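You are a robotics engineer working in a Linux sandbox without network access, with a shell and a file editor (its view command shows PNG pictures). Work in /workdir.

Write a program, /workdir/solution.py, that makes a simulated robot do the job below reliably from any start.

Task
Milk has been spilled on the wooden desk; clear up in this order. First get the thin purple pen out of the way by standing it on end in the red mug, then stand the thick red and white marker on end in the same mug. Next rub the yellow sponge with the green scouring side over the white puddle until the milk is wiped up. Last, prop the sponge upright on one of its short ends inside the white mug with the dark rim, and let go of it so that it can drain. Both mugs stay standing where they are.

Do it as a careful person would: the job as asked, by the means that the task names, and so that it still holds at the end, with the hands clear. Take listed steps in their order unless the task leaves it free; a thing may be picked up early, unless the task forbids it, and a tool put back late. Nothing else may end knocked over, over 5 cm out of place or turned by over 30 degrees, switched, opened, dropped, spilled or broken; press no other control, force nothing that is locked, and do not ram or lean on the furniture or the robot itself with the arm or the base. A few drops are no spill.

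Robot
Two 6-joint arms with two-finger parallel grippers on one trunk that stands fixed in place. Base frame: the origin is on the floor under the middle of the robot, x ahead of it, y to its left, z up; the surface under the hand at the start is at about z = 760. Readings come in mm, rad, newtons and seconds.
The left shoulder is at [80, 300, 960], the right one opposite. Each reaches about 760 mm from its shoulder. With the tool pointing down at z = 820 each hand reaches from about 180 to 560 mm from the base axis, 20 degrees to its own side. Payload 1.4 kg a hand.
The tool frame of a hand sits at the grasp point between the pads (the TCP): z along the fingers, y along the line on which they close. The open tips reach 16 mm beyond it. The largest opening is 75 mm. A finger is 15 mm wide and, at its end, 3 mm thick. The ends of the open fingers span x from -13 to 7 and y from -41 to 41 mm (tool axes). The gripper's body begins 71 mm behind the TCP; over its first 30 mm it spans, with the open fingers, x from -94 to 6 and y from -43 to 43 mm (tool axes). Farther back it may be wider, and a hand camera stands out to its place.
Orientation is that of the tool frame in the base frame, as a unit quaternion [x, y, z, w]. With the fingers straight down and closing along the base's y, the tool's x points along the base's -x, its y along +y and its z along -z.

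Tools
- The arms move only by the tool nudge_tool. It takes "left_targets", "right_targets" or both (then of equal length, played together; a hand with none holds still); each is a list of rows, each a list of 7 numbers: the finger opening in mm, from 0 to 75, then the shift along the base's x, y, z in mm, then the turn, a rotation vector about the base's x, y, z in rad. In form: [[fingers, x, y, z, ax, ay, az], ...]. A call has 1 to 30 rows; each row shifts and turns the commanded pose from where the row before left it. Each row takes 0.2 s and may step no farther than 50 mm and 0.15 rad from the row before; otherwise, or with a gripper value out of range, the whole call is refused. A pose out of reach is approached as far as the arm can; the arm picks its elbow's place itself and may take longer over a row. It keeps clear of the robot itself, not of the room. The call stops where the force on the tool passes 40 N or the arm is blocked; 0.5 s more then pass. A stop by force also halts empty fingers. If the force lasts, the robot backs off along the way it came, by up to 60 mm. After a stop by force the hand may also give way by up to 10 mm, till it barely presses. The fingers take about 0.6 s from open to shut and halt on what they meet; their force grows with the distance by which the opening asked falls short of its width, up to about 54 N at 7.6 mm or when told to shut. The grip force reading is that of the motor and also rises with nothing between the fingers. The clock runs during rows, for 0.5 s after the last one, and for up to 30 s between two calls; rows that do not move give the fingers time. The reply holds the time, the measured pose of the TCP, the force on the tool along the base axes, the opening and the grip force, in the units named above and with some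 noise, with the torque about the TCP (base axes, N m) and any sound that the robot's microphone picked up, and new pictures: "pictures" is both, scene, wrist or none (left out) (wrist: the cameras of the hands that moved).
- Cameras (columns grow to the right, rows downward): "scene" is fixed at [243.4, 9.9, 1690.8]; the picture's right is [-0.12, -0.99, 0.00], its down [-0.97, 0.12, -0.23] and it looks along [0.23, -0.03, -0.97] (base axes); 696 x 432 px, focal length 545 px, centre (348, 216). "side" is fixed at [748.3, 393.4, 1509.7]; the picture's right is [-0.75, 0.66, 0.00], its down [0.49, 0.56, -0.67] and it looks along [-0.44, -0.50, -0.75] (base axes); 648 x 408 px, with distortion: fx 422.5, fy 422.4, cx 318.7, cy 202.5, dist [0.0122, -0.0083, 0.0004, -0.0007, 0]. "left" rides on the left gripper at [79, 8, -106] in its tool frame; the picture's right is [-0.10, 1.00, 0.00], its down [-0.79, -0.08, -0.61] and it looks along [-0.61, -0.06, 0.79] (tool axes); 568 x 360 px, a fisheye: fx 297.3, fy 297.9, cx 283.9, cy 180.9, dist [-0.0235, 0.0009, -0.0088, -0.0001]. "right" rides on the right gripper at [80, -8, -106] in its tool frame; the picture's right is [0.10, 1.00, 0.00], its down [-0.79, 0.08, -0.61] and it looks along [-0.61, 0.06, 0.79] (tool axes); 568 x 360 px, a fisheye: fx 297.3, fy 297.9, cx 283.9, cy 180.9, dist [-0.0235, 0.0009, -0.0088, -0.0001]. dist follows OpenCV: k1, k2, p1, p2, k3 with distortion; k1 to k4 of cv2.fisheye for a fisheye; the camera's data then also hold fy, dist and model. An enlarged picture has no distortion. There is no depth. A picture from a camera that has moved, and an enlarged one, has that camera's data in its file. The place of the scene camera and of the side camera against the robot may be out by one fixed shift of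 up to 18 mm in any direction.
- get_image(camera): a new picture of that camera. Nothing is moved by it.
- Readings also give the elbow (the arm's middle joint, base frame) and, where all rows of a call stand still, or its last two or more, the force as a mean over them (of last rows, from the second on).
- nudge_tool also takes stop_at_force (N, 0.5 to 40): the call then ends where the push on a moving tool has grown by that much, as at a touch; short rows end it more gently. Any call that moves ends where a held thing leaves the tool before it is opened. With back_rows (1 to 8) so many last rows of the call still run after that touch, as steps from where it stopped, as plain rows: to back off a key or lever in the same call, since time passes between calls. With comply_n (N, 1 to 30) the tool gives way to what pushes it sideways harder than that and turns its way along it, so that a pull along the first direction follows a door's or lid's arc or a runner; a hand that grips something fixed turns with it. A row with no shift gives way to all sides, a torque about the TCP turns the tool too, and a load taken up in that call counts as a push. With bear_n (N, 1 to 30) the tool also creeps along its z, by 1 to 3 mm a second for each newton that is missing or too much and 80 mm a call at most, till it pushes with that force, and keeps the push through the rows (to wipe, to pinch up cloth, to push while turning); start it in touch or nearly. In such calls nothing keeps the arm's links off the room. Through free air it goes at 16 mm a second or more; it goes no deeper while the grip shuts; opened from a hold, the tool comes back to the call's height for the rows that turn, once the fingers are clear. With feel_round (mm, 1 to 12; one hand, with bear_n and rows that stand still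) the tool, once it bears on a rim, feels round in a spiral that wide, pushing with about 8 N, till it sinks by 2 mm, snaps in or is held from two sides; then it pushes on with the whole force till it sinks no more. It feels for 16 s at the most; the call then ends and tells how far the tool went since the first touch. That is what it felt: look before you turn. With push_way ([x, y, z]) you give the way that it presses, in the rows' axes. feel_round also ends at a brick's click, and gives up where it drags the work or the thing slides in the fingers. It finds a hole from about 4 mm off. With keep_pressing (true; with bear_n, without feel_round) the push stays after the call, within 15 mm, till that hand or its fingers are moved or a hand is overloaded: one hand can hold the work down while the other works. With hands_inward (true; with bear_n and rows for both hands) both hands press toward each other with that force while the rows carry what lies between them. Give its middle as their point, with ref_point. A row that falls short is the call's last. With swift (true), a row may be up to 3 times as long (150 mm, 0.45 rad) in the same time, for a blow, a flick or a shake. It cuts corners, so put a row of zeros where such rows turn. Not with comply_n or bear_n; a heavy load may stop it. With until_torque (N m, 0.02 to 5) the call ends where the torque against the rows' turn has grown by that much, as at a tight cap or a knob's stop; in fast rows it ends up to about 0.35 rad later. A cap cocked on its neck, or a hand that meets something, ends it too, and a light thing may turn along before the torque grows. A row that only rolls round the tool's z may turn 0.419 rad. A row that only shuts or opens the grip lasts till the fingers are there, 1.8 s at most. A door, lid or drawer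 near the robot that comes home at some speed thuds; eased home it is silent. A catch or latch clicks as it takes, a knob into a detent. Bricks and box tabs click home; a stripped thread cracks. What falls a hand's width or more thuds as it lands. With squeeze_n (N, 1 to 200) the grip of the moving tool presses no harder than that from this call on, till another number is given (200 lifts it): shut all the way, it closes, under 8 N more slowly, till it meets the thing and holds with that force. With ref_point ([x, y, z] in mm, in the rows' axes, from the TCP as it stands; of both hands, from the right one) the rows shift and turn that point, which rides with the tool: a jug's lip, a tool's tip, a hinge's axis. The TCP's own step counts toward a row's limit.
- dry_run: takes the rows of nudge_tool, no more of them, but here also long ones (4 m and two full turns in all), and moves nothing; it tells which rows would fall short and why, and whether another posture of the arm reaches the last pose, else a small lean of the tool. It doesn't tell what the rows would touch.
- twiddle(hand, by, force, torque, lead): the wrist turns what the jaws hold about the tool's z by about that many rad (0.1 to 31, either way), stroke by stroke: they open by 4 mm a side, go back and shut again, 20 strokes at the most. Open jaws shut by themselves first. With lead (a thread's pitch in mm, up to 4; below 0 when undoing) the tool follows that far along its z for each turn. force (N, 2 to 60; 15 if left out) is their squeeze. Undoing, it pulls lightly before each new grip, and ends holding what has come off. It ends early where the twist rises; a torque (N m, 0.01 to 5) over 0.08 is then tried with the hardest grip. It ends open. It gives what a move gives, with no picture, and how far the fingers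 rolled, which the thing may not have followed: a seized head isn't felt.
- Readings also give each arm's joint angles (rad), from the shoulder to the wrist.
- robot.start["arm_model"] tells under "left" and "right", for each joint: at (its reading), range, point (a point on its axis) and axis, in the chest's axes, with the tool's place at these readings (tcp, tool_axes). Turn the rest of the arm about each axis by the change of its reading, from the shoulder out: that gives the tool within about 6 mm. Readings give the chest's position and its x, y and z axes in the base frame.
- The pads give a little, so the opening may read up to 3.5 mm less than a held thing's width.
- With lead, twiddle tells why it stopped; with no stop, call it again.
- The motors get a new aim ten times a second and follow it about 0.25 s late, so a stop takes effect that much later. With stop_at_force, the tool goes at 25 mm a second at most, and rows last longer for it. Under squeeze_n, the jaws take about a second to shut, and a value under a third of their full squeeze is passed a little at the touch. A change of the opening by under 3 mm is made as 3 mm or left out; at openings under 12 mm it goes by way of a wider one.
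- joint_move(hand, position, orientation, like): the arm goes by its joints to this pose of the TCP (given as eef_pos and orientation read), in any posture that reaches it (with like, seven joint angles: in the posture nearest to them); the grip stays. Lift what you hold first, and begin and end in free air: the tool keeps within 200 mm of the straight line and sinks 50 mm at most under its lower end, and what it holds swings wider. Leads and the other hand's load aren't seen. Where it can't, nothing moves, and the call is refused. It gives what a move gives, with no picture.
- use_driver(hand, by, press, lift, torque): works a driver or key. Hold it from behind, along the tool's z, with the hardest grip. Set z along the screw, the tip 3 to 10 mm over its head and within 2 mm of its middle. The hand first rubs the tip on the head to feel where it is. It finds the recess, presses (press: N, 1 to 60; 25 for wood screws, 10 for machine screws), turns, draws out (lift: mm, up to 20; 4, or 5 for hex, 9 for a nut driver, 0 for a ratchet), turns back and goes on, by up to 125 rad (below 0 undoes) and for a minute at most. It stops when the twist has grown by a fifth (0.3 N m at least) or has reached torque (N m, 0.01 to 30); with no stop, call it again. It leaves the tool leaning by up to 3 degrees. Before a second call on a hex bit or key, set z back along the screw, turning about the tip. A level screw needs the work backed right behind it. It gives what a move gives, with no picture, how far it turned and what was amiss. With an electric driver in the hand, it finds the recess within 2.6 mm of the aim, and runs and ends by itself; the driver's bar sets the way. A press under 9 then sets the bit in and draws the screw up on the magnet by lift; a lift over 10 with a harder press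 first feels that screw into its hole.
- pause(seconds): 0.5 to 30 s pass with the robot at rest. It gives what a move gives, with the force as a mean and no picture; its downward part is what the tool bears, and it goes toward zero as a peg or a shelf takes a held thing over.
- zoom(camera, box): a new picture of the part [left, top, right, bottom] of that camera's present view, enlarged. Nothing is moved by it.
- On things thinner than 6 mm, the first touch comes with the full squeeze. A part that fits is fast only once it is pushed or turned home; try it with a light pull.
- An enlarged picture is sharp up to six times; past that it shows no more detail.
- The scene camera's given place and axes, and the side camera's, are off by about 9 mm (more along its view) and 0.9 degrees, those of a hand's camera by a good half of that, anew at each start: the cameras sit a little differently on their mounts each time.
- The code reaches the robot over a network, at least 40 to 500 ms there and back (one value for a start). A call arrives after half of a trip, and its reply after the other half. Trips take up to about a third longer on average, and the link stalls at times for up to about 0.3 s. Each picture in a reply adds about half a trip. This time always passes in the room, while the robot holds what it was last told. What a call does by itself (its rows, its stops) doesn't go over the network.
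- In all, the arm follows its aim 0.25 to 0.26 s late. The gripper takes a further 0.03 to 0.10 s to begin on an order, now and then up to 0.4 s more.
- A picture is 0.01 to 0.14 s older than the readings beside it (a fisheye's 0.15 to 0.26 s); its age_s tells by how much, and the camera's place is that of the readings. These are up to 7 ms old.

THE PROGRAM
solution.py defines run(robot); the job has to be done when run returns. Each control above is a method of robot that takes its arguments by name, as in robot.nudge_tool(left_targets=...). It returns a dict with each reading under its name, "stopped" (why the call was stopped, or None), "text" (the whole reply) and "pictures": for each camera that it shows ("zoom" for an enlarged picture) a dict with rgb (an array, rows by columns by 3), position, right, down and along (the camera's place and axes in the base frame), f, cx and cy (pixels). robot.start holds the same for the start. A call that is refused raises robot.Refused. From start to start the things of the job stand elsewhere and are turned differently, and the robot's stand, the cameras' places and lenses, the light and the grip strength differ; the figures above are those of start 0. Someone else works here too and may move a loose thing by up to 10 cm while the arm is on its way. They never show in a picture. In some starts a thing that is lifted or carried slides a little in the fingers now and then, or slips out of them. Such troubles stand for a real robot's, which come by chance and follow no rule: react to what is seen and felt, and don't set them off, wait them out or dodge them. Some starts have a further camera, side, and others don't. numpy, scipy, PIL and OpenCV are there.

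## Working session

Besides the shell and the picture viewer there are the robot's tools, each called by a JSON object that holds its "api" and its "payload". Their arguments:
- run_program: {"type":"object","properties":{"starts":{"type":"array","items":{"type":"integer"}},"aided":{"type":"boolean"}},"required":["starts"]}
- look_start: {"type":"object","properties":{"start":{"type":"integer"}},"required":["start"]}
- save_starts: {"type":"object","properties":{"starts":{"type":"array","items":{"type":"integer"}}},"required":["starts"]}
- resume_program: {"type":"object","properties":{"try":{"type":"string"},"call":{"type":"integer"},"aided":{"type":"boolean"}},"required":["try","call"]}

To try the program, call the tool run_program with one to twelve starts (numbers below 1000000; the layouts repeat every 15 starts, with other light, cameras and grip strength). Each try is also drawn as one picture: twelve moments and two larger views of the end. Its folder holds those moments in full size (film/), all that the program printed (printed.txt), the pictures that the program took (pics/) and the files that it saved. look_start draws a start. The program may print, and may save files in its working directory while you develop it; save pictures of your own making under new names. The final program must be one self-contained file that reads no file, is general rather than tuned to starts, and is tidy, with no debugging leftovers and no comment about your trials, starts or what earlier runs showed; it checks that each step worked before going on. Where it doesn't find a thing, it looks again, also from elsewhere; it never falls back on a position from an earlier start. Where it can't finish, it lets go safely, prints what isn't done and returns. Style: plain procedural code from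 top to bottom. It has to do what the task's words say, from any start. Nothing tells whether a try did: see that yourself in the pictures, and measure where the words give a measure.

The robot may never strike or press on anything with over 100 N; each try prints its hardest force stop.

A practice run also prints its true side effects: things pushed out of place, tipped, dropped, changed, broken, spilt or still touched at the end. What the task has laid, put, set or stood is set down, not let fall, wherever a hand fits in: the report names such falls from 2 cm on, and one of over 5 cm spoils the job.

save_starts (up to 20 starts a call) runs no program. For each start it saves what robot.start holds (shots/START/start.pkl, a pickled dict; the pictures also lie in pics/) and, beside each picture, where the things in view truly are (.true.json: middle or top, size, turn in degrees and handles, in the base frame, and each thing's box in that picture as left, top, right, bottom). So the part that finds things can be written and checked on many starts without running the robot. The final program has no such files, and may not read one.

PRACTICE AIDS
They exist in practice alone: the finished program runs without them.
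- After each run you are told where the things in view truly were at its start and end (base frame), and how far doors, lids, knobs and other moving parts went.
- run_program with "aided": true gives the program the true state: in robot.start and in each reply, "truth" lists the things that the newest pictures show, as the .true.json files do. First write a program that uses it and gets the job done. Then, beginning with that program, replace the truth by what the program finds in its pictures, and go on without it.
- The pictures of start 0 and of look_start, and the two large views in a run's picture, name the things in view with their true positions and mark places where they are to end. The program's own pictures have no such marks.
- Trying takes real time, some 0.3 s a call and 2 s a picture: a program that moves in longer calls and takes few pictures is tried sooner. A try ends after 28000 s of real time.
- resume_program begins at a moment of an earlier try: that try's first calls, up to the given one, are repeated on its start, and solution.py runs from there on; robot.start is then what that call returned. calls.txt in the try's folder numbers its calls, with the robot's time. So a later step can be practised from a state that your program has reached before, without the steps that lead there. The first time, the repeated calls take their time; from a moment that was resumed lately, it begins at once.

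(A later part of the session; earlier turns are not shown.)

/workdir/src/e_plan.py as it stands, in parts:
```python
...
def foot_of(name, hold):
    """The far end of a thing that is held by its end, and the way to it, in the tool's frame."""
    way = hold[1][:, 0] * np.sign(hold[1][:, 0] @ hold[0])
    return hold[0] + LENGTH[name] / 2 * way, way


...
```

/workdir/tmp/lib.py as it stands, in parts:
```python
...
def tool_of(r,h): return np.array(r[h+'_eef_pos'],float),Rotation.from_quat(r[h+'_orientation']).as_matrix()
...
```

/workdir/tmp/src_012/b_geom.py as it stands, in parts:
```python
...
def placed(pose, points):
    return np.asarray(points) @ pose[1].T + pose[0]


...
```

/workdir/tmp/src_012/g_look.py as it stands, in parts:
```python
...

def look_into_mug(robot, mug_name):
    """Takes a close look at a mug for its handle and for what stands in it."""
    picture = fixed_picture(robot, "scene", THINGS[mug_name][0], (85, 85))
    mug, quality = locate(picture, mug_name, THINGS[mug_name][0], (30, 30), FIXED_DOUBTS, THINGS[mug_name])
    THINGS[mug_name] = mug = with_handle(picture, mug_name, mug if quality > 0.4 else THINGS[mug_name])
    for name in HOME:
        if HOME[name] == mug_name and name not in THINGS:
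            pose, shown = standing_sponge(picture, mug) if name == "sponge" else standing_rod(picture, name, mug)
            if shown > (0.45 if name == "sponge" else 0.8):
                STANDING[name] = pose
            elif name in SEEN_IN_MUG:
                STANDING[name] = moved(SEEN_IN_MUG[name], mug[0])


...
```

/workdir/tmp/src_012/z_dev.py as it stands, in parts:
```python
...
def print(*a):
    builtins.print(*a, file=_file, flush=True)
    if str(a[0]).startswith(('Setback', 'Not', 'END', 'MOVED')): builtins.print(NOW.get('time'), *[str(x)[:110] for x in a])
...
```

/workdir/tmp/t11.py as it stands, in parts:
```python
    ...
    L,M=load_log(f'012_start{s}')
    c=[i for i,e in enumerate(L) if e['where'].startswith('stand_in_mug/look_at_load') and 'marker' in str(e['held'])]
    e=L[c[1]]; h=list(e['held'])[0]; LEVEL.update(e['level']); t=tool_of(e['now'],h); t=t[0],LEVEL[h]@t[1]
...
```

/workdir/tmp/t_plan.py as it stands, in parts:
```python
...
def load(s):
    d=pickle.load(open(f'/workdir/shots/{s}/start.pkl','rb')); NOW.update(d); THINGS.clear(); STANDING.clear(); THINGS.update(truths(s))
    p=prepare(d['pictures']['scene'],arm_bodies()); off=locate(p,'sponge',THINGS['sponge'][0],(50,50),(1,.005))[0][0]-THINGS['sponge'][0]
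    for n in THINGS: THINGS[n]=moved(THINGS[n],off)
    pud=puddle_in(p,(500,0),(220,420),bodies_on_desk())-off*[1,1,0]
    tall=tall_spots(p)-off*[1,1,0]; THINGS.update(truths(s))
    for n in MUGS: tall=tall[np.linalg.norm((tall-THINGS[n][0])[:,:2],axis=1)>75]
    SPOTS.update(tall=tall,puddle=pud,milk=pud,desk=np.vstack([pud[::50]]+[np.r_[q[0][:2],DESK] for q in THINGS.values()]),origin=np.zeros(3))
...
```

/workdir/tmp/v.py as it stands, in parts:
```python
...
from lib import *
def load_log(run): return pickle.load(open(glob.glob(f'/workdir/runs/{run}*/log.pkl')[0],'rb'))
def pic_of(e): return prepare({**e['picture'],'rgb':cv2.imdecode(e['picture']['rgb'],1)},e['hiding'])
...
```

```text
truly, at the start (base frame, mm): pen middle [485.0, -25.0, 765.0], turned 12.0 degrees; mug middle [515.0, 73.0, 807.0], turned -98.0 degrees; marker pen middle [416.0, 103.0, 769.0], turned 95.0 degrees; sponge middle [556.0, -102.0, 776.0]; enamel mug middle [532.0, -271.0, 800.0], turned 160.0 degrees; step five button middle [563.0, 302.0, 800.0], slid to -0.0 (shut 0.0, open 3.0); step six button middle [563.0, 266.0, 800.0], slid to -0.0 (shut 0.0, open 3.0); step four button middle [563.0, 338.0, 800.0], slid to -0.0 (shut 0.0, open 3.0); step seven button middle [563.0, 230.0, 800.0], slid to -0.0 (shut 0.0, open 3.0); step three button middle [563.0, 374.0, 800.0], slid to -0.0 (shut 0.0, open 3.0); dust cloth middle [487.0, -446.0, 761.0], its own corners [[383.0, -546.0, 761.0], [581.0, -550.0, 762.0], [585.0, -352.0, 762.0], [391.0, -347.0, 762.0]], 100% lying open; step eight button middle [563.0, 194.0, 800.0], slid to -0.0 (shut 0.0, open 3.0); step two button middle [563.0, 410.0, 800.0], slid to -0.0 (shut 0.0, open 3.0); tap tempo button middle [619.0, 320.0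, 808.0], slid to -0.0 (shut 0.0, open 3.0); pattern clear button middle [619.0, 370.0, 808.0], slid to -0.0 (shut 0.0, open 3.0); drum machine middle [625.0, 320.0, 790.0], turned -90.0 degrees
truly, at the end (base frame, mm): pen middle [499.0, 90.0, 828.0], turned 13.0 degrees; mug middle [515.0, 73.0, 807.0], turned -98.0 degrees; marker pen middle [512.0, 101.0, 829.0], turned 155.0 degrees; sponge middle [545.0, -281.0, 811.0]; enamel mug middle [532.0, -273.0, 800.0], turned 160.0 degrees; dust cloth middle [487.0, -446.0, 761.0], its own corners [[383.0, -546.0, 761.0], [581.0, -550.0, 762.0], [585.0, -352.0, 762.0], [391.0, -347.0, 762.0]], 100% lying open; step four button middle [563.0, 338.0, 800.0], slid to -0.0 (shut 0.0, open 3.0); step three button middle [563.0, 374.0, 800.0], slid to -0.0 (shut 0.0, open 3.0); step five button middle [563.0, 302.0, 800.0], slid to -0.0 (shut 0.0, open 3.0); step two button middle [563.0, 410.0, 800.0], slid to -0.0 (shut 0.0, open 3.0); step six button middle [563.0, 266.0, 800.0], slid to -0.0 (shut 0.0, open 3.0); step one button middle [563.0, 446.0, 800.0], slid to -0.0 (shut 0.0, open 3.0); step seven button middle [563.0, 230.0, 800.0], slid to -0.0 (shut 0.0, open 3.0); step eight button middle [563.0, 194.0, 800.0], slid to -0.0 (shut 0.0, open 3.0); pattern clear button middle [619.0, 370.0, 808.0], slid to -0.0 (shut 0.0, open 3.0); tap tempo button middle [619.0, 320.0, 808.0], slid to -0.0 (shut 0.0, open 3.0)
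truly, parts that move: step five button slides from 0 (shut) to 3 (open) mm: -0 at the start, -0 to -0 on the way, -0 at the end; step six button slides from 0 (shut) to 3 (open) mm: -0 at the start, -0 to -0 on the way, -0 at the end; step four button slides from 0 (shut) to 3 (open) mm: -0 at the start, -0 to -0 on the way, -0 at the end; step seven button slides from 0 (shut) to 3 (open) mm: -0 at the start, -0 to -0 on the way, -0 at the end; step three button slides from 0 (shut) to 3 (open) mm: -0 at the start, -0 to -0 on the way, -0 at the end; step eight button slides from 0 (shut) to 3 (open) mm: -0 at the start, -0 to -0 on the way, -0 at the end; step two button slides from 0 (shut) to 3 (open) mm: -0 at the start, -0 to -0 on the way, -0 at the end; tap tempo button slides from 0 (shut) to 3 (open) mm: -0 at the start, -0 to -0 on the way, -0 at the end
237.6 END

start 29: the program ran to its end; ended at 347 s after 214 calls; force stops 1, the hardest at 40 N; side effects: none; picture: runs/014_start29/film.png
truly, at the start (base frame, mm): pen middle [479.0, 7.0, 765.0], turned -6.0 degrees; mug middle [548.0, 70.0, 807.0], turned 0.0 degrees; marker pen middle [395.0, 136.0, 769.0], turned 153.0 degrees; sponge middle [540.0, -76.0, 776.0]; enamel mug middle [526.0, -262.0, 800.0], turned -15.0 degrees; step five button middle [563.0, 302.0, 800.0], slid to -0.0 (shut 0.0, open 3.0); step six button middle [563.0, 266.0, 800.0], slid to -0.0 (shut 0.0, open 3.0); step four button middle [563.0, 338.0, 800.0], slid to -0.0 (shut 0.0, open 3.0); step seven button middle [563.0, 230.0, 800.0], slid to -0.0 (shut 0.0, open 3.0); step three button middle [563.0, 374.0, 800.0], slid to -0.0 (shut 0.0, open 3.0); dust cloth middle [487.0, -446.0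, 761.0], its own corners [[383.0, -546.0, 761.0], [581.0, -550.0, 762.0], [585.0, -352.0, 762.0], [391.0, -347.0, 762.0]], 100% lying open; step eight button middle [563.0, 194.0, 800.0], slid to -0.0 (shut 0.0, open 3.0); step two button middle [563.0, 410.0, 800.0], slid to -0.0 (shut 0.0, open 3.0); tap tempo button middle [619.0, 320.0, 808.0], slid to -0.0 (shut 0.0, open 3.0); step one button middle [563.0, 446.0, 800.0], slid to -0.0 (shut 0.0, open 3.0); pattern clear button middle [619.0, 370.0, 808.0], slid to -0.0 (shut 0.0, open 3.0)
truly, at the end (base frame, mm): pen middle [511.0, 65.0, 829.0], turned 9.0 degrees; mug middle [548.0, 70.0, 807.0], turned 0.0 degrees; marker pen middle [518.0, 77.0, 831.0], turned -177.0 degrees; sponge middle [512.0, -258.0, 811.0]; enamel mug middle [524.0, -260.0, 800.0], turned -12.0 degrees; dust cloth middle [487.0, -446.0, 761.0], its own corners [[383.0, -546.0, 761.0], [581.0, -550.0, 762.0], [585.0, -352.0, 762.0], [391.0, -347.0, 762.0]], 100% lying open; step four button middle [563.0, 338.0, 800.0], slid to -0.0 (shut 0.0, open 3.0); step three button middle [563.0, 374.0, 800.0], slid to -0.0 (shut 0.0, open 3.0); step five button middle [563.0, 302.0, 800.0], slid to -0.0 (shut 0.0, open 3.0); step two button middle [563.0, 410.0, 800.0], slid to -0.0 (shut 0.0, open 3.0); step six button middle [563.0, 266.0, 800.0], slid to -0.0 (shut 0.0, open 3.0); step one button middle [563.0, 446.0, 800.0], slid to -0.0 (shut 0.0, open 3.0); step seven button middle [563.0, 230.0, 800.0], slid to -0.0 (shut 0.0, open 3.0); step eight button middle [563.0, 194.0, 800.0], slid to -0.0 (shut 0.0, open 3.0); pattern clear button middle [619.0, 370.0, 808.0], slid to -0.0 (shut 0.0, open 3.0); tap tempo button middle [619.0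, 320.0, 808.0], slid to -0.0 (shut 0.0, open 3.0)
truly, parts that move: step five button slides from 0 (shut) to 3 (open) mm: -0 at the start, -0 to -0 on the way, -0 at the end; step six button slides from 0 (shut) to 3 (open) mm: -0 at the start, -0 to -0 on the way, -0 at the end; step four button slides from 0 (shut) to 3 (open) mm: -0 at the start, -0 to -0 on the way, -0 at the end; step seven button slides from 0 (shut) to 3 (open) mm: -0 at the start, -0 to -0 on the way, -0 at the end; step three button slides from 0 (shut) to 3 (open) mm: -0 at the start, -0 to -0 on the way, -0 at the end; step eight button slides from 0 (shut) to 3 (open) mm: -0 at the start, -0 to -0 on the way, -0 at the end; step two button slides from 0 (shut) to 3 (open) mm: -0 at the start, -0 to -0 on the way, -0 at the end; tap tempo button slides from 0 (shut) to 3 (open) mm: -0 at the start, -0 to -0 on the way, -0 at the end
93.3 Setback: the left hand was stopped: stopped in row 1 (left hand): the force on the tool passed its limit at 40 N (the r
342.2 END

start 31: the program ran to its end; ended at 197 s after 160 calls; force stops 0; side effects: sponge was laid on the spill, not wiped over it; picture: runs/014_start31/film.png
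truly, at the start (base frame, mm): pen middle [508.0, -63.0, 765.0], turned 1.0 degrees; mug middle [548.0, 20.0, 807.0], turned 0.0 degrees; marker pen middle [421.0, 157.0, 769.0], turned -86.0 degrees; sponge middle [556.0, -150.0, 776.0]; enamel mug middle [525.0, -308.0, 800.0], turned 70.0 degrees; step four button middle [563.0, 288.0, 800.0], slid to -0.0 (shut 0.0, open 3.0); step three button middle [563.0, 324.0, 800.0], slid to -0.0 (shut 0.0, open 3.0); step five button middle [563.0, 252.0, 800.0], slid to -0.0 (shut 0.0, open 3.0); step two button middle [563.0, 360.0, 800.0], slid to -0.0 (shut 0.0, open 3.0); step six button middle [563.0, 216.0, 800.0], slid to -0.0 (shut 0.0, open 3.0); step one button middle [563.0, 396.0, 800.0], slid to -0.0 (shut 0.0, open 3.0); step seven button middle [563.0, 180.0, 800.0], slid to -0.0 (shut 0.0, open 3.0); pattern clear button middle [619.0, 320.0, 808.0], slid to -0.0 (shut 0.0, open 3.0); tap tempo button middle [619.0, 270.0, 808.0], slid to -0.0 (shut 0.0, open 3.0); step eight button middle [563.0, 144.0, 800.0], slid to -0.0 (shut 0.0, open 3.0); dust cloth middle [487.0, -496.0, 761.0], its own corners [[383.0, -596.0, 761.0], [581.0, -600.0, 762.0], [585.0, -402.0, 762.0], [391.0, -397.0, 762.0]], 100% lying open
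truly, at the end (base frame, mm): pen middle [508.0, 19.0, 830.0], turned -3.0 degrees; mug middle [548.0, 20.0, 807.0], turned 0.0 degrees; marker pen middle [525.0, 26.0, 829.0], turned -39.0 degrees; sponge middle [541.0, -152.0, 793.0]; enamel mug middle [525.0, -308.0, 800.0], turned 70.0 degrees; dust cloth middle [487.0, -496.0, 761.0], its own corners [[383.0, -596.0, 761.0], [581.0, -600.0, 762.0], [585.0, -402.0, 762.0], [391.0, -397.0, 762.0]], 100% lying open; step two button middle [563.0, 360.0, 800.0], slid to -0.0 (shut 0.0, open 3.0); step three button middle [563.0, 324.0, 800.0], slid to -0.0 (shut 0.0, open 3.0); step one button middle [563.0, 396.0, 800.0], slid to -0.0 (shut 0.0, open 3.0); step four button middle [563.0, 288.0, 800.0], slid to -0.0 (shut 0.0, open 3.0); step five button middle [563.0, 252.0, 800.0], slid to -0.0 (shut 0.0, open 3.0); step six button middle [563.0, 216.0, 800.0], slid to -0.0 (shut 0.0, open 3.0); step seven button middle [563.0, 180.0, 800.0], slid to -0.0 (shut 0.0, open 3.0); master fader middle [526.0, 580.0, 817.0], slid to -0.0 (shut 0.0, open 110.0); pattern clear button middle [619.0, 320.0, 808.0], slid to -0.0 (shut 0.0, open 3.0); drum machine start button middle [619.0, 385.0, 808.0], slid to -0.0 (shut 0.0, open 3.0)
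truly, parts that move: step four button slides from 0 (shut) to 3 (open) mm: -0 at the start, -0 to -0 on the way, -0 at the end; step three button slides from 0 (shut) to 3 (open) mm: -0 at the start, -0 to -0 on the way, -0 at the end; step five button slides from 0 (shut) to 3 (open) mm: -0 at the start, -0 to -0 on the way, -0 at the end; step two button slides from 0 (shut) to 3 (open) mm: -0 at the start, -0 to -0 on the way, -0 at the end; step six button slides from 0 (shut) to 3 (open) mm: -0 at the start, -0 to -0 on the way, -0 at the end; step one button slides from 0 (shut) to 3 (open) mm: -0 at the start, -0 to -0 on the way, -0 at the end; step seven button slides from 0 (shut) to 3 (open) mm: -0 at the start, -0 to -0 on the way, -0 at the end; pattern clear button slides from 0 (shut) to 3 (open) mm: -0 at the start, -0 to -0 on the way, -0 at the end
126.9 Setback: the sponge is unseen
140.4 Setback: the sponge is moved
154.1 Setback: the sponge is moved
166.1 Setback: the sponge is moved
178.3 Setback: the sponge is moved
190.7 Setback: the sponge is moved
193.1 Not done: wipe up the milk
193.1 Not done: stand the sponge in the white mug
193.1 END
```

```bash
cd /workdir/tmp && python p.py 014_start24 0 22 t | cut -c1-170 | head -70; python v.py 014_start24 3 400 '0,3,4,5,6,9'
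```

```text
1 t=1.7 l get_ready/park/travel n=5 [291.7 349.5 958.7] lag [1.7 -0.5 -1.3] Fz 0.0 o 75.1 0.0 
     TRUE pen [515, 43, 765]  mug [548, 120, 807]  marker pen [438, 250, 769]  sponge [540, -60, 776]  enamel mug [542, -180, 800] 
3 t=3.8 r get_ready/park/travel n=5 [291.5 -349.4 959.1] lag [1.5 0.6 -0.9] Fz 1.7 o 75.1 0.0 
 [0] locate pen q=0.88 [540.9 36.3 764.4]
 [0] locate marker q=0.92 [459. 241.5 769.1]
 [0] locate sponge q=0.94 [566.1 -68.2 775.8]
 [0] locate red mug q=0.68 [554.8 113.1 855.1]
 [0] locate white mug q=0.46 [582.1 -186.3 840.2]
 [1] locate white mug q=0.69 [580.9 -184.7 843.3]
 handle white mug -4
 [2] locate red mug q=0.79 [552.9 112.9 856.4]
 handle red mug 0
SURVEY 3.8 lying ['pen', 'marker', 'sponge', 'red mug', 'white mug'] standing [] puddle 4896 [441.9 -78.2 760. ]
PLAN pen end 0.3 left [3.7 40.1 0. ] (20, 0) cpu 0.1
8 t=11.6 l pick_up/travel n=15 [487.6 34. 887.7] lag [-2.6 0.9 1.6] Fz -0.1 o 32.4 0.0 
 [3] locate pen q=0.87 [516.7 40.2 773.3]
  there [516.7 40.2 773.3] level [0. 0.]
 [5] locate marker q=0.56 [555.3 262.2 769.1]
 [5] locate red mug q=0.13 [578.5 231.2 856.4]
 [5] locate red mug q=0.73 [530.9 113.9 865.3]
MOVED neighbour
Setback: there is no room for the hand at the pen
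12 t=17.1 l recover/park/travel n=15 [290.4 350. 961.4] lag [0.4 0. 1.4] Fz 0.2 o 74.9 0.2 
 [6] locate pen q=0.88 [540.7 36.3 764.4]
 [6] locate marker q=0.92 [458.9 241.5 769.1]
 [6] locate sponge q=0.94 [566.1 -68.2 775.8]
 [6] locate red mug q=0.66 [555. 113.1 855.1]
 [6] locate white mug q=0.43 [581.7 -185.8 840.2]
 [7] locate white mug q=0.68 [581. -184.8 843.2]
 handle white mug -4
 [8] locate red mug q=0.79 [552.9 112.8 856.4]
 handle red mug 0
SURVEY 17.1 lying ['pen', 'marker', 'sponge', 'red mug', 'white mug'] standing [] puddle 4896 [441.9 -78.2 760. ]
PLAN pen end 0.3 left [3.6 40.1 0. ] (20, 0) cpu 0.1
16 t=24.4 l pick_up/travel n=15 [488.3 35.5 887.7] lag [-1.8 2.4 1.6] Fz 1.0 o 32.2 0.1 
 [9] locate pen q=0.85 [517.1 39.7 772.4]
  there [517.1 39.7 772.4] level [0. 0.]
 [11] locate marker q=0.56 [555.3 262.1 769.1]
 [11] locate red mug q=0.13 [578.4 231.3 856.5]
 [11] locate red mug q=0.72 [530.9 113.5 864.9]
MOVED neighbour
Setback: there is no room for the hand at the pen
20 t=29.9 l recover/park/travel n=15 [291. 349.7 962.1] lag [1. -0.3 2.1] Fz -0.3 o 74.5 0.1 
 [12] locate pen q=0.88 [540.9 36.2 764.4]
 [12] locate marker q=0.92 [458.9 241.6 769.1]
 [12] locate sponge q=0.94 [566.1 -68.1 775.8]
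 [12] locate red mug q=0.70 [555. 113. 855.1]
 [12] locate white mug q=0.43 [581.8 -185.6 840.2]
 [13] locate white mug q=0.66 [581.1 -184.8 843.1]
 handle white mug -4
 [14] locate red mug q=0.79 [552.8 112.9 856.5]
 handle red mug 0
SURVEY 29.9 lying ['pen', 'marker', 'sponge', 'red mug', 'white mug'] standing [] puddle 4896 [441.9 -78.2 760. ]
PLAN pen end 0.3 left [3.8 40.1 0. ] (20, 0) cpu 0.1
```

View /workdir/tmp/m.png

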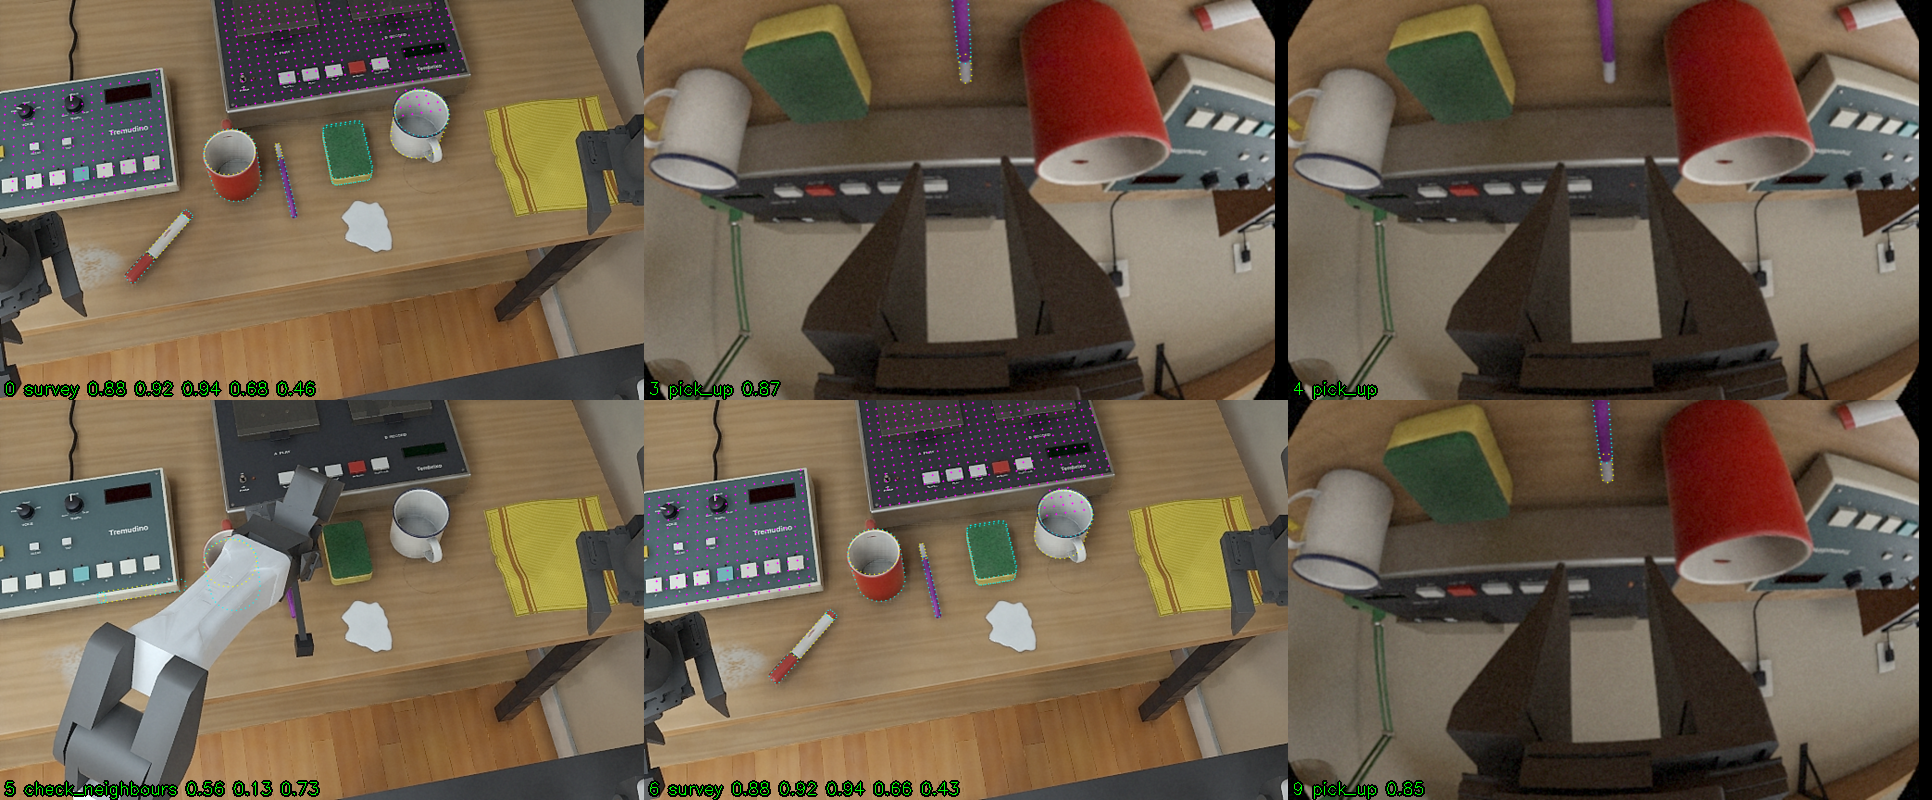

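```bash
cd /workdir/tmp && grep -n "PLAN sponge" ../runs/014_start31/log.txt | head -2; n=$(grep -B3 -m1 "PLAN sponge" ../runs/014_start31/log.txt | grep -o '^[0-9]* t=' | head -1); awk '/PLAN sponge/{f=1} f&&/^[0-9]+ t=/{print $1; exit}' ../runs/014_start31/log.txt; python p.py 014_start31 84 125 | cut -c1-170 | head -70
```

```text
241:PLAN sponge middle 0.44 right [ 85.2  14.3 -11.5] (40.0, 8) cpu 0.2
306:PLAN sponge middle 0.13 right [ 0.3 40.1  0. ] (45.4, 8) cpu 0.2
93
84 t=102.3 l stand_in_mug/sink/glide n=2 [530.7 26.4 897.6] lag [4.3 1.1 11.9] Fz 2.8 o 15.6 23.0 
     TRUE marker pen [545, 20, 835] 93
 [35] held marker q=0.65 [-31.8 0.3 39.3] foot [-82.1 -0.1 84.3] pitch 48.2
 [35] q=0.87 there [522.8 14.7 863.9] level [-4.3 2.8]
86 t=103.8 l stand_in_mug/let_go/set_fingers n=1 [528.1 26.7 892.4] lag [1.7 1.4 6.7] Fz 1.3 o 41.7 0.1 
     TRUE marker pen [537, 23, 834] 95
87 t=105.7 l stand_in_mug/let_go/glide n=6 [526.4 25.3 955.4] lag [0. 0. -10.3] Fz -2.3 o 41.7 0.0 
     TRUE pen [508, 19, 830] 108 marker pen [525, 26, 829] 104
 [36] q=0.84 there [523.5 15.7 867.7] level [-4.3 2.8]
 [36] standing marker q=0.80 [531.8 2.9 843.6] x [-0.17, -0.13, 0.98]
89 t=109.3 l survey/park/travel n=13 [290.9 350.1 957.5] lag [0.9 0.1 -2.5] Fz 0.6 o 74.6 0.0 
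 handle red mug 0
 [38] standing pen q=1.00 [490.2 5.3 829.1] x [-0.26, 0.04, 0.97]
 [38] standing marker q=1.00 [510.7 29.8 829.9] x [0.29, 0.17, 0.94]
 handle white mug 72
SURVEY 109.3 lying ['sponge', 'red mug', 'white mug'] standing ['pen', 'marker'] puddle 4836 [397.3 -176. 760. ]
PLAN sponge middle 0.44 right [85.2 14.3 -11.5] (40.0, 8) cpu 0.2
93 t=115.9 r pick_up/travel n=14 [531.3 -163.8 898. ] lag [-2.1 -2.1 3.4] Fz -0.8 o 75.0 0.1 
 [40] q=0.97 there [559.1 -148. 772. ] level [2.7 0.5]
97 t=118.5 r pick_up/come_over/steer n=4 [556. -153.6 849.7] lag [-1.6 -2.9 4. ] Fz -0.4 o 75.0 0.0 
 [43] q=0.97 there [558.5 -148.5 771.7] level [2.5 0.5]
99 t=120.3 r pick_up/straddle_sponge/come_over/steer n=3 [560.5 -151.6 822.4] lag [4.3 -1.2 7.6] Fz 1.1 o 75.0 0.0 
 [44] q=0.98 there [558. -149.1 770.7] level [2.3 0. ]
101 t=121.8 r pick_up/straddle_sponge/come_over/steer n=2 [547.8 -154.8 802. ] lag [-1.9 -2. -7.3] Fz -2.0 o 75.0 0.1 
 [45] q=0.97 there [558. -149.8 771.2] level [2.1 -0.5]
103 t=123.4 r pick_up/straddle_sponge/come_over/steer n=2 [554.8 -153. 816.5] lag [-1.5 -0.6 -7.2] Fz -1.8 o 75.0 0.0 
 [46] q=0.97 there [558.8 -151.4 771.4] level [2.2 -0.1]
105 t=125.1 r pick_up/straddle_sponge/steer n=3 [558.1 -152.9 811.5] lag [1.4 2.6 6.7] Fz 1.3 o 75.0 0.2 
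 [47] q=0.97 there [558.9 -152. 770.8] level [2.2 -0.1]
107 t=126.9 r pick_up/straddle_sponge/steer n=4 [554.6 -154.2 784.3] lag [1.1 5.4 11.1] Fz 1.9 o 75.0 0.0 
     TRUE sponge [548, -153, 794] 
     TRUE sponge [539, -152, 793] 
 [47] q=0.97 unseen [558.9 -152. 770.8] level [2.2 -0.1]
Setback: the sponge is unseen
109 t=128.9 r recover/park/rise/glide n=5 [549.2 -157.9 869.4] lag [-4.3 1.7 -10.6] Fz -2.9 o 75.0 0.0 
     TRUE sponge [541, -152, 793] 
110 t=132.4 r recover/park/travel n=14 [292.4 -348.9 959.6] lag [2.4 1.1 -0.4] Fz 0.8 o 75.0 0.1 
 handle red mug 0
 [50] standing pen q=1.00 [490.2 5.3 829.1] x [-0.26, 0.04, 0.97]
 [50] standing marker q=1.00 [510.7 29.8 829.9] x [0.29, 0.17, 0.94]
 handle white mug 72
 [51] standing sponge q=0.15 [496.6 -336.7 815.3] x [0.01, 0.07, -1.0]
SURVEY 132.4 lying ['red mug', 'white mug', 'sponge'] standing ['pen', 'marker'] puddle 4836 [397.3 -176. 760. ]
 milk left 4952.25
PLAN sponge middle 0.13 right [0.3 40.1 0. ] (45.4, 8) cpu 0.2
116 t=140.4 r pick_up/travel n=14 [437.9 -431. 898.1] lag [0.3 1.5 4. ] Fz 1.4 o 75.0 0.0 
 [54] q=0.76 moved [473.1 -480.2 781.6] level [-4. -3.1]
Setback: the sponge is moved
118 t=143.6 r recover/park/travel n=10 [287.6 -350.1 960.8] lag [-2.4 -0.1 0.8] Fz -0.3 o 75.0 0.2 
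 handle red mug 0
 [56] standing pen q=1.00 [490.2 5.3 829.1] x [-0.26, 0.04, 0.97]
 [56] standing marker q=1.00 [510.7 29.8 829.9] x [0.29, 0.17, 0.94]
 handle white mug 72
 [57] standing sponge q=0.05 [502.7 -334.8 815.7] x [-0.01, 0.07, -1.0]
SURVEY 143.6 lying ['red mug', 'white mug', 'sponge'] standing ['pen', 'marker'] puddle 4836 [397.3 -176. 760. ]
 milk left 4952.25
PLAN sponge middle 0.13 right [0.2 40.1 0. ] (45.4, 8) cpu 0.2
124 t=151.5 r pick_up/travel n=14 [436.7 -432.9 899. ] lag [-0.8 -0.4 4.9] Fz 2.0 o 75.0 0.1 
 [60] q=0.63 there [446.8 -430.5 788.7] level [-1.6 3.1]
```

```bash
cd /workdir/tmp && python v.py 014_start31 3 380 '44,46,47,48,49,54'; grep -A3 "^10[57] t=" ../runs/014_start31/log.txt | cut -c1-220
```

```text
105 t=125.1 r pick_up/straddle_sponge/steer/glide n=3 [ 558.1 -152.9  811.5] lag [1.4 2.6 6.7] [ 0.1 -0.5  0.2] F [-3.9, 0.0, 1.3] o 75.0 0.2  
         truth [('pen', [508.0, 19.0, 830.0], 108), ('mug', [548.0, 20.0, 807.0], 0), ('marker pen', [525.0, 26.0, 829.0], 104), ('sponge', [556.0, -150.0, 776.0], None), ('enamel mug', [525.0, -308.0, 800.0], 0)]
         truth [('pen', [508.0, 19.0, 830.0], 108), ('mug', [548.0, 20.0, 807.0], 0), ('marker pen', [525.0, 26.0, 829.0], 104), ('sponge', [556.0, -150.0, 776.0], None), ('enamel mug', [525.0, -308.0, 800.0], 0)]
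      [47] locate sponge q=0.97 [ 558.9 -152.   770.8] x [0.08, 1.0, 0.0]
--
107 t=126.9 r pick_up/straddle_sponge/steer/glide n=4 [ 554.6 -154.2  784.3] lag [ 1.1  5.4 11.1] [ 0.6 -0.5  0.2] F [-4.6, -0.4, 1.9] o 75.0 0.0  
         truth [('pen', [508.0, 19.0, 830.0], 108), ('mug', [548.0, 20.0, 807.0], 0), ('marker pen', [525.0, 26.0, 829.0], 104), ('sponge', [548.0, -153.0, 794.0], None), ('enamel mug', [525.0, -308.0, 800.0], 0)]
         truth [('pen', [508.0, 19.0, 830.0], 108), ('mug', [548.0, 20.0, 807.0], 0), ('marker pen', [525.0, 26.0, 829.0], 104), ('sponge', [539.0, -152.0, 793.0], None), ('enamel mug', [525.0, -308.0, 800.0], 0)]
      [48] locate sponge q=0.16 [ 554.3 -159.7  779.9] x [0.12, 0.99, 0.0]
```

View /workdir/tmp/m.png

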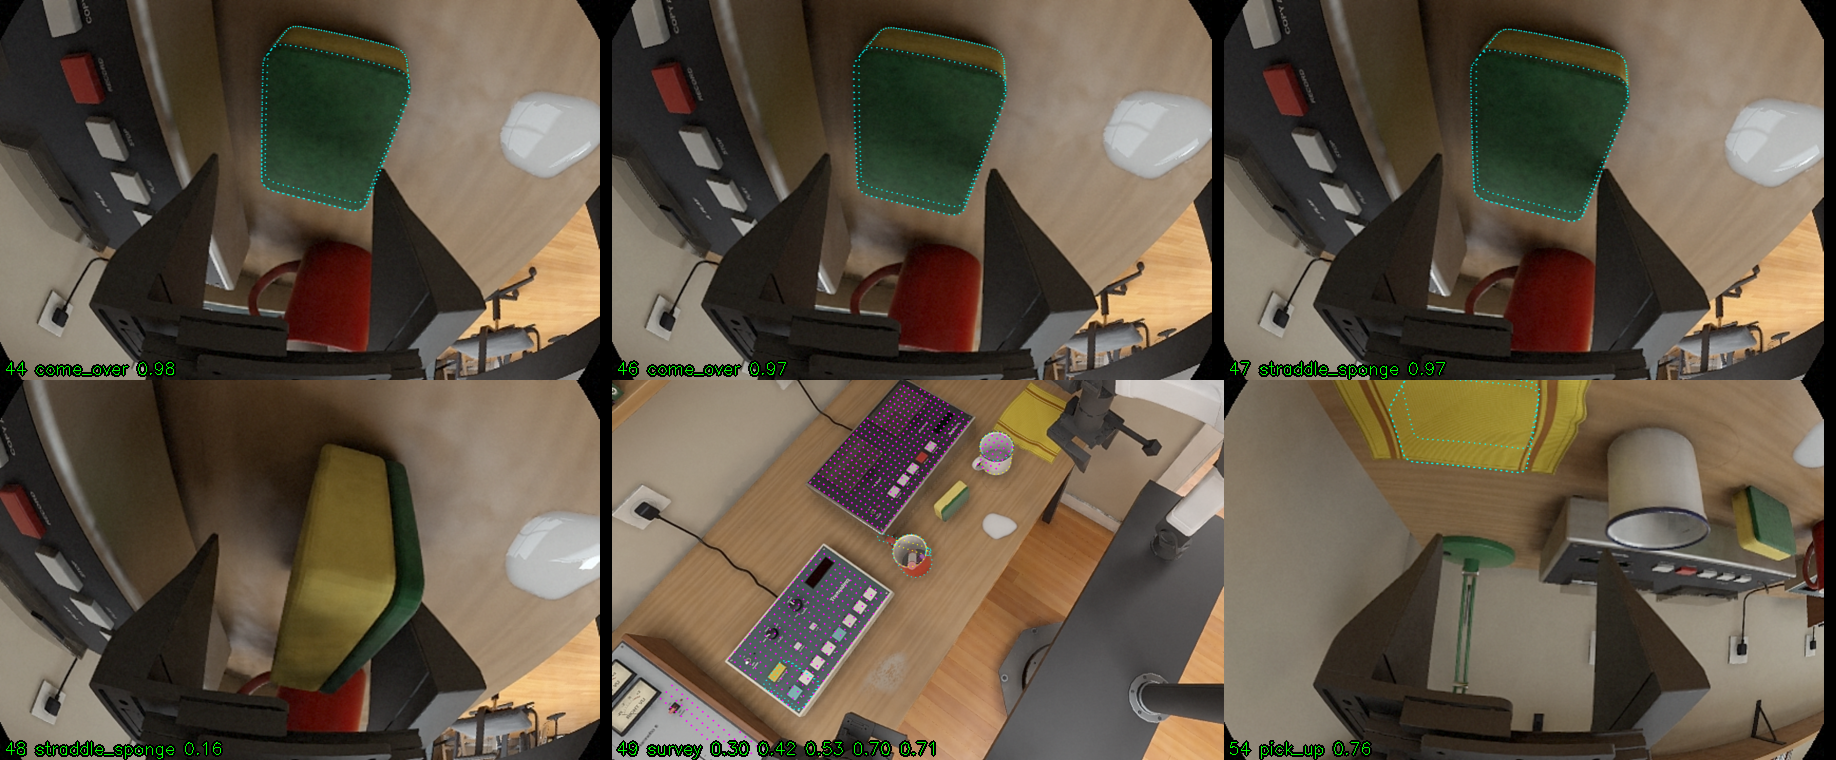

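```bash
cd /workdir/tmp && for s in 17 19 29; do echo "=== $s"; f=../runs/014_start$s/log.txt; n=$(awk '/^[0-9]+ t=/{n=$1} /^Setback/{print n; exit}' $f); python p.py 014_start$s $((n-11)) $((n+2)) | cut -c1-170 | grep -v "held marker" | tail -24; grep "standing pen" $f | head -2; done
```

```text
=== 17
64 t=101.1 l come/travel n=14 [540. 110. 1022.7] lag [-2. 0.3 -1.7] Fz -2.4 o 16.0 21.4 
     TRUE marker pen [550, 117, 963] 72
 [27] q=0.75 there [562. 1.8 866. ] level [-3.5 3.2]
SIDE marker 0.73 (84, [-0.1, 0.06, 0.99], array([-12.1, 7. , 0. ]), 'release', np.float64(3.0))
68 t=106.2 l come/steer n=7 [533.5 28.8 1022. ] lag [2.6 0.6 -11.1] Fz 0.9 o 16.0 21.9 
     TRUE marker pen [545, 19, 959] 93
 [30] q=0.67 there [555.8 -3.9 865.9] level [-3.5 3.2]
70 t=108.6 l come/steer n=3 [528.1 20.4 995.9] lag [2.3 1.1 -11.3] Fz -0.3 o 16.0 21.7 
     TRUE marker pen [539, 11, 933] 93
 [31] q=0.68 there [555. -5.5 865.9] level [-3.5 3.2]
72 t=111.0 l stand_in_mug/sink/glide n=3 [529.4 19.2 989.1] lag [1.9 1.7 -2.2] Fz 1.2 o 16.0 21.9 
     TRUE marker pen [542, 9, 927] 93
73 t=112.7 l stand_in_mug/sink/glide n=3 [530.7 17.3 981.8] lag [1.5 1.6 6.3] Fz 1.4 o 16.0 21.7 
     TRUE marker pen [544, 8, 920] 93
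74 t=114.2 l stand_in_mug/sink/glide n=3 [529.7 17. 989.6] lag [0.5 1.3 -3.5] Fz -2.0 o 16.0 21.2 
     TRUE marker pen [542, 7, 927] 93
 [32] q=0.68 there [554.2 -5.7 865.9] level [-3.5 3.2]
Setback: the marker has not gone into the red mug
76 t=116.5 l recover/glide n=2 [529.5 16.5 993.7] lag [0.3 0.8 -6.8] Fz -1.2 o 16.0 21.5 
     TRUE marker pen [542, 7, 931] 93
      [17] standing pen q=1.00 [553.7 -13.2 831. ] x [-0.2, -0.36, 0.91]
      [20] standing pen q=1.00 [557.2 -26.  823.8] x [-0.24, -0.39, 0.89]
=== 19
69 t=97.3 l come/steer n=3 [538.6 38.7 980.7] lag [-1.5 -2.4 6.1] Fz 2.5 o 15.8 22.2 
     TRUE marker pen [551, 38, 929] 96
 [31] q=0.68 there [580.1 20.9 857.6] level [-0.2 -2.2]
71 t=99.3 l stand_in_mug/sink/glide n=3 [541.1 36.6 965.3] lag [-1.7 -1.3 5.1] Fz 1.6 o 15.8 22.2 
     TRUE marker pen [554, 36, 913] 96
72 t=100.7 l stand_in_mug/sink/glide n=3 [544. 33.6 949.3] lag [-1.5 -1.2 3.5] Fz 1.6 o 15.8 22.2 
     TRUE marker pen [556, 34, 897] 96
     TRUE marker pen [556, 33, 897] 96
 [32] q=0.74 there [581.4 19.9 856.1] level [-0.2 -2.2]
74 t=102.7 l stand_in_mug/sink/glide n=3 [546.7 31.8 937.3] lag [-2.1 -0.8 5. ] Fz 0.4 o 15.8 22.2 
     TRUE marker pen [560, 32, 885] 96
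75 t=104.1 l stand_in_mug/sink/glide n=3 [549.3 29.3 921.5] lag [-2.8 -1.2 2.8] Fz 0.8 o 15.8 22.2 
     TRUE pen [558, 16, 828] 113 marker pen [562, 31, 870] 96
76 t=105.6 l stand_in_mug/sink/glide n=3 [552.2 27.6 907.7] lag [-3.2 -0.7 2.5] Fz 0.9 o 15.8 22.9 
     TRUE pen [557, 15, 828] 113 marker pen [565, 29, 855] 96
77 t=107.0 l stand_in_mug/sink/glide n=3 [556.9 25.4 909.3] lag [-1.8 -0.8 17.7] Fz 4.1 o 15.8 21.5 
     TRUE pen [560, 14, 829] 110 marker pen [571, 27, 859] 98
78 t=108.5 l stand_in_mug/sink/glide n=3 [556.1 26. 909.4] lag [-2.6 -0.2 3.6] Fz -0.1 o 15.8 22.1 
     TRUE pen [559, 14, 829] 111 marker pen [570, 28, 857] 97
     TRUE marker pen [570, 28, 858] 97
 [33] q=0.86 there [581.5 20.3 858.9] level [-0.2 -2.2]
Setback: the marker has not gone into the red mug
80 t=110.7 l recover/glide n=4 [556.9 26.1 982.5] lag [-1.8 -0.1 -7.4] Fz -2.1 o 15.8 21.9 
     TRUE pen [558, 21, 827] 115 marker pen [569, 27, 929] 97
      [16] standing pen q=1.00 [562.3  20.8 832.1] x [-0.22, -0.04, 0.98]
      [18] standing pen q=1.00 [548.2   4.7 830.7] x [-0.17, -0.09, 0.98]
=== 29
51 t=79.0 l pick_up/travel n=8 [332.1 167.7 885.7] lag [0.4 -1.1 -0.4] Fz 0.4 o 41.5 0.1 
 [22] q=0.84 there [385. 136.7 777.4] level [-4.4 0.1]
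55 t=83.0 l pick_up/come_over/steer n=4 [338.2 160.9 846.4] lag [0.8 -1.2 3.4] Fz 2.8 o 41.5 0.0 
 [25] q=0.74 there [390.3 133.3 773.2] level [-4.4 0.1]
57 t=85.8 l pick_up/come_over/steer n=4 [344. 157.5 801.9] lag [2.1 -1.1 1.1] Fz 1.0 o 41.5 0.0 
 [26] q=0.68 there [391.6 132.4 771.9] level [-4.4 0.1]
59 t=88.3 l pick_up/steer n=3 [344.7 156.6 787.1] lag [2.8 -1. 2.2] Fz 1.9 o 41.5 0.0 
60 t=89.7 l pick_up/touch_down/glide n=2 [344.2 156.5 781.9] lag [2.3 -1.1 3. ] Fz 4.7 o 41.5 0.0 
61 t=91.0 l pick_up/touch_down/glide n=2 [344.3 157.3 781.2] lag [2.4 -0.3 8.3] Fz 16.3 o 41.5 0.0 
62 t=93.3 l pick_up/set_fingers n=1 [343.6 154.9 782.4] lag [1.7 -2.7 9.5] Fz 3.4 o 19.5 23.6 stopped in row 1 (left hand): the force on the tool passed its limit at 40 N
     TRUE marker pen [394, 132, 769] 3
Setback: the left hand was stopped: stopped in row 1 (left hand): the force on the tool passed its limit at 40 N (the readings are from after the stop)
63 t=95.2 l recover/glide n=5 [342.1 156.4 891.1] lag [-1.5 1.5 -6.1] Fz -2.5 o 19.2 23.5 
     TRUE marker pen [391, 133, 877] 3
64 t=99.2 l recover/lay_down/travel n=13 [353.4 93.3 865. ] lag [-1.5 1.6 1.1] Fz 0.4 o 19.2 23.9 
     TRUE marker pen [401, 131, 848] 5
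      [18] standing pen q=1.00 [499.8  65.  843.2] x [0.0, -0.13, 0.99]
      [20] standing pen q=1.00 [496.8  73.3 826.2] x [-0.28, 0.28, 0.92]
```

```bash
cd /workdir/tmp && cat > t13.py <<'EOF'
from v import *
import re
for run in sorted(glob.glob('../runs/01[24]_start*')):
    r=run.split('/')[-1]; L,M=pickle.load(open(run+'/log.pkl','rb'))
    c=[i for i,e in enumerate(L) if e['where'].startswith('stand_in_mug/look_at_load') and 'pen' in str([v[0] for v in e['held'].values()])]
    if not c: continue
    e=L[c[-1]]; h=list(e['held'])[0]; t=tool_of(e['now'],h); t=t[0],e['level'][h]@t[1]
    rel=(placed(t,foot_of(*e['held'][h])[0])-e['things']['red mug'][0])[:2]
    k=next(i for i in range(c[-1],len(L)) if 'look_into_mug' in L[i]['where'] and any(f[0]=='standing' and f[1]=='pen' for f in L[i]['fits']))
    fits={f[1]:f[2] for f in L[k]['fits']}; mug=fits['red mug'][0]; p=fits['pen']; a=p[1][:,0]*np.sign(p[1][2,0]); top=p[0]+65*a-mug; foot=p[0]-65*a-mug
    txt=open(run+'/log.txt').read(); pos=txt.index(f'[{k}] standing pen'); T=eval(txt[:pos].rsplit('truth',1)[1].split('\n')[0]); T={n:(np.array(c),tl) for n,c,tl in T}
    if 'pen' not in T or 'mug' not in T: continue
    hd=L[k]['handle'][1][:,0]; rim=T['mug'][0]-17*hd; cen=(T['pen'][0]-rim)[:2]
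    print(r,h[0],'let go',rel,'true foot',2*cen-top[:2],'fit foot',foot[:2],'top',top[:2],'tilt',abs(T['pen'][1]-90))
EOF
python t13.py
```

```text
012_start10 l let go [ 7.2 -2.4] true foot [ 6.  -9.6] fit foot [8. 0.] top [-40.2  -5.4] tilt 17
012_start11 l let go [ 3.  -0.3] true foot [2.5 8.2] fit foot [12.  4.] top [-40.4 -11.7] tilt 23
012_start12 l let go [ 6.  -2.4] true foot [-8.6  0.8] fit foot [12. -4.] top [-31.4 -14.8] tilt 18
012_start13 l let go [ 9. -2.] true foot [ 1.6 -0.4] fit foot [ 4. -4.] top [-39.6  -4. ] tilt 20
012_start14 l let go [ 6.3 -8. ] true foot [-5.  -7.3] fit foot [-16.   8.] top [-33.  -9.] tilt 17
012_start15 l let go [ 9.3 -2.2] true foot [ 3.4 -4.2] fit foot [8. 0.] top [-40.1 -10.7] tilt 4
012_start16 r let go [7.7 7.2] true foot [ 2.4 -3.6] fit foot [8. 0.] top [-24.4 -32.4] tilt 18
012_start5 l let go [ 6.8 -7.1] true foot [-0.7 -3. ] fit foot [0. 0.] top [-38.3 -16.4] tilt 1
012_start6 l let go [ 6.  -3.3] true foot [-8.6 -2.4] fit foot [-4. -4.] top [-37.5  -4. ] tilt 10
012_start7 l let go [ 3.2 -0.3] true foot [ 0.6 -7.2] fit foot [ 4. 12.] top [-39.4   1.2] tilt 20
012_start8 l let go [10.3 -0.9] true foot [ 1.8 14.3] fit foot [ 8. 24.] top [-39.9   8. ] tilt 14
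012_start9 l let go [ 4.2 -0.3] true foot [-0.5 -8.6] fit foot [4. 4.] top [-39.5  -1.4] tilt 19
014_start17 r let go [7.9 5.6] true foot [11.5 10.4] fit foot [12. 12.] top [-18.8 -39.3] tilt 28
014_start18 l let go [ 3.6 -0.1] true foot [ -1.4 -10.9] fit foot [ 24. -20.] top [-40.6  -5.1] tilt 12
014_start19 l let go [ 8.6 -3.6] true foot [-7.4  1. ] fit foot [-8.  8.] top [-30.7  -3.3] tilt 25
014_start20 l let go [ 5.4 -8.8] true foot [ 5.5 -6. ] fit foot [12. -4.] top [-40.6 -14.5] tilt 7
014_start21 l let go [ 5.5 -2.4] true foot [-11.  -3.] fit foot [-12.   4.] top [-29.1  -7.4] tilt 20
014_start22 l let go [ 4.  -0.4] true foot [ 1.5 -0.5] fit foot [4. 4.] top [-39.5  -1.4] tilt 22
014_start23 l let go [ 8.  -0.6] true foot [-7.9 -9.4] fit foot [-12. -12.] top [-34.2  15.8] tilt 19
014_start25 l let go [ 6.  -4.7] true foot [-5.7 -8.1] fit foot [-12.   4.] top [-34.6 -12.9] tilt 17
014_start26 l let go [ 7.6 -3. ] true foot [-1.7  6.2] fit foot [-8.  0.] top [-36.2  -5.6] tilt 23
014_start29 l let go [ 3.2 -1.5] true foot [ -3. -21.] fit foot [  0. -24.] top [-37.  13.] tilt 19
014_start31 l let go [ 7.2 -2.8] true foot [-6.5  6.4] fit foot [-4. -4.] top [-37.5   1.6] tilt 17
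```

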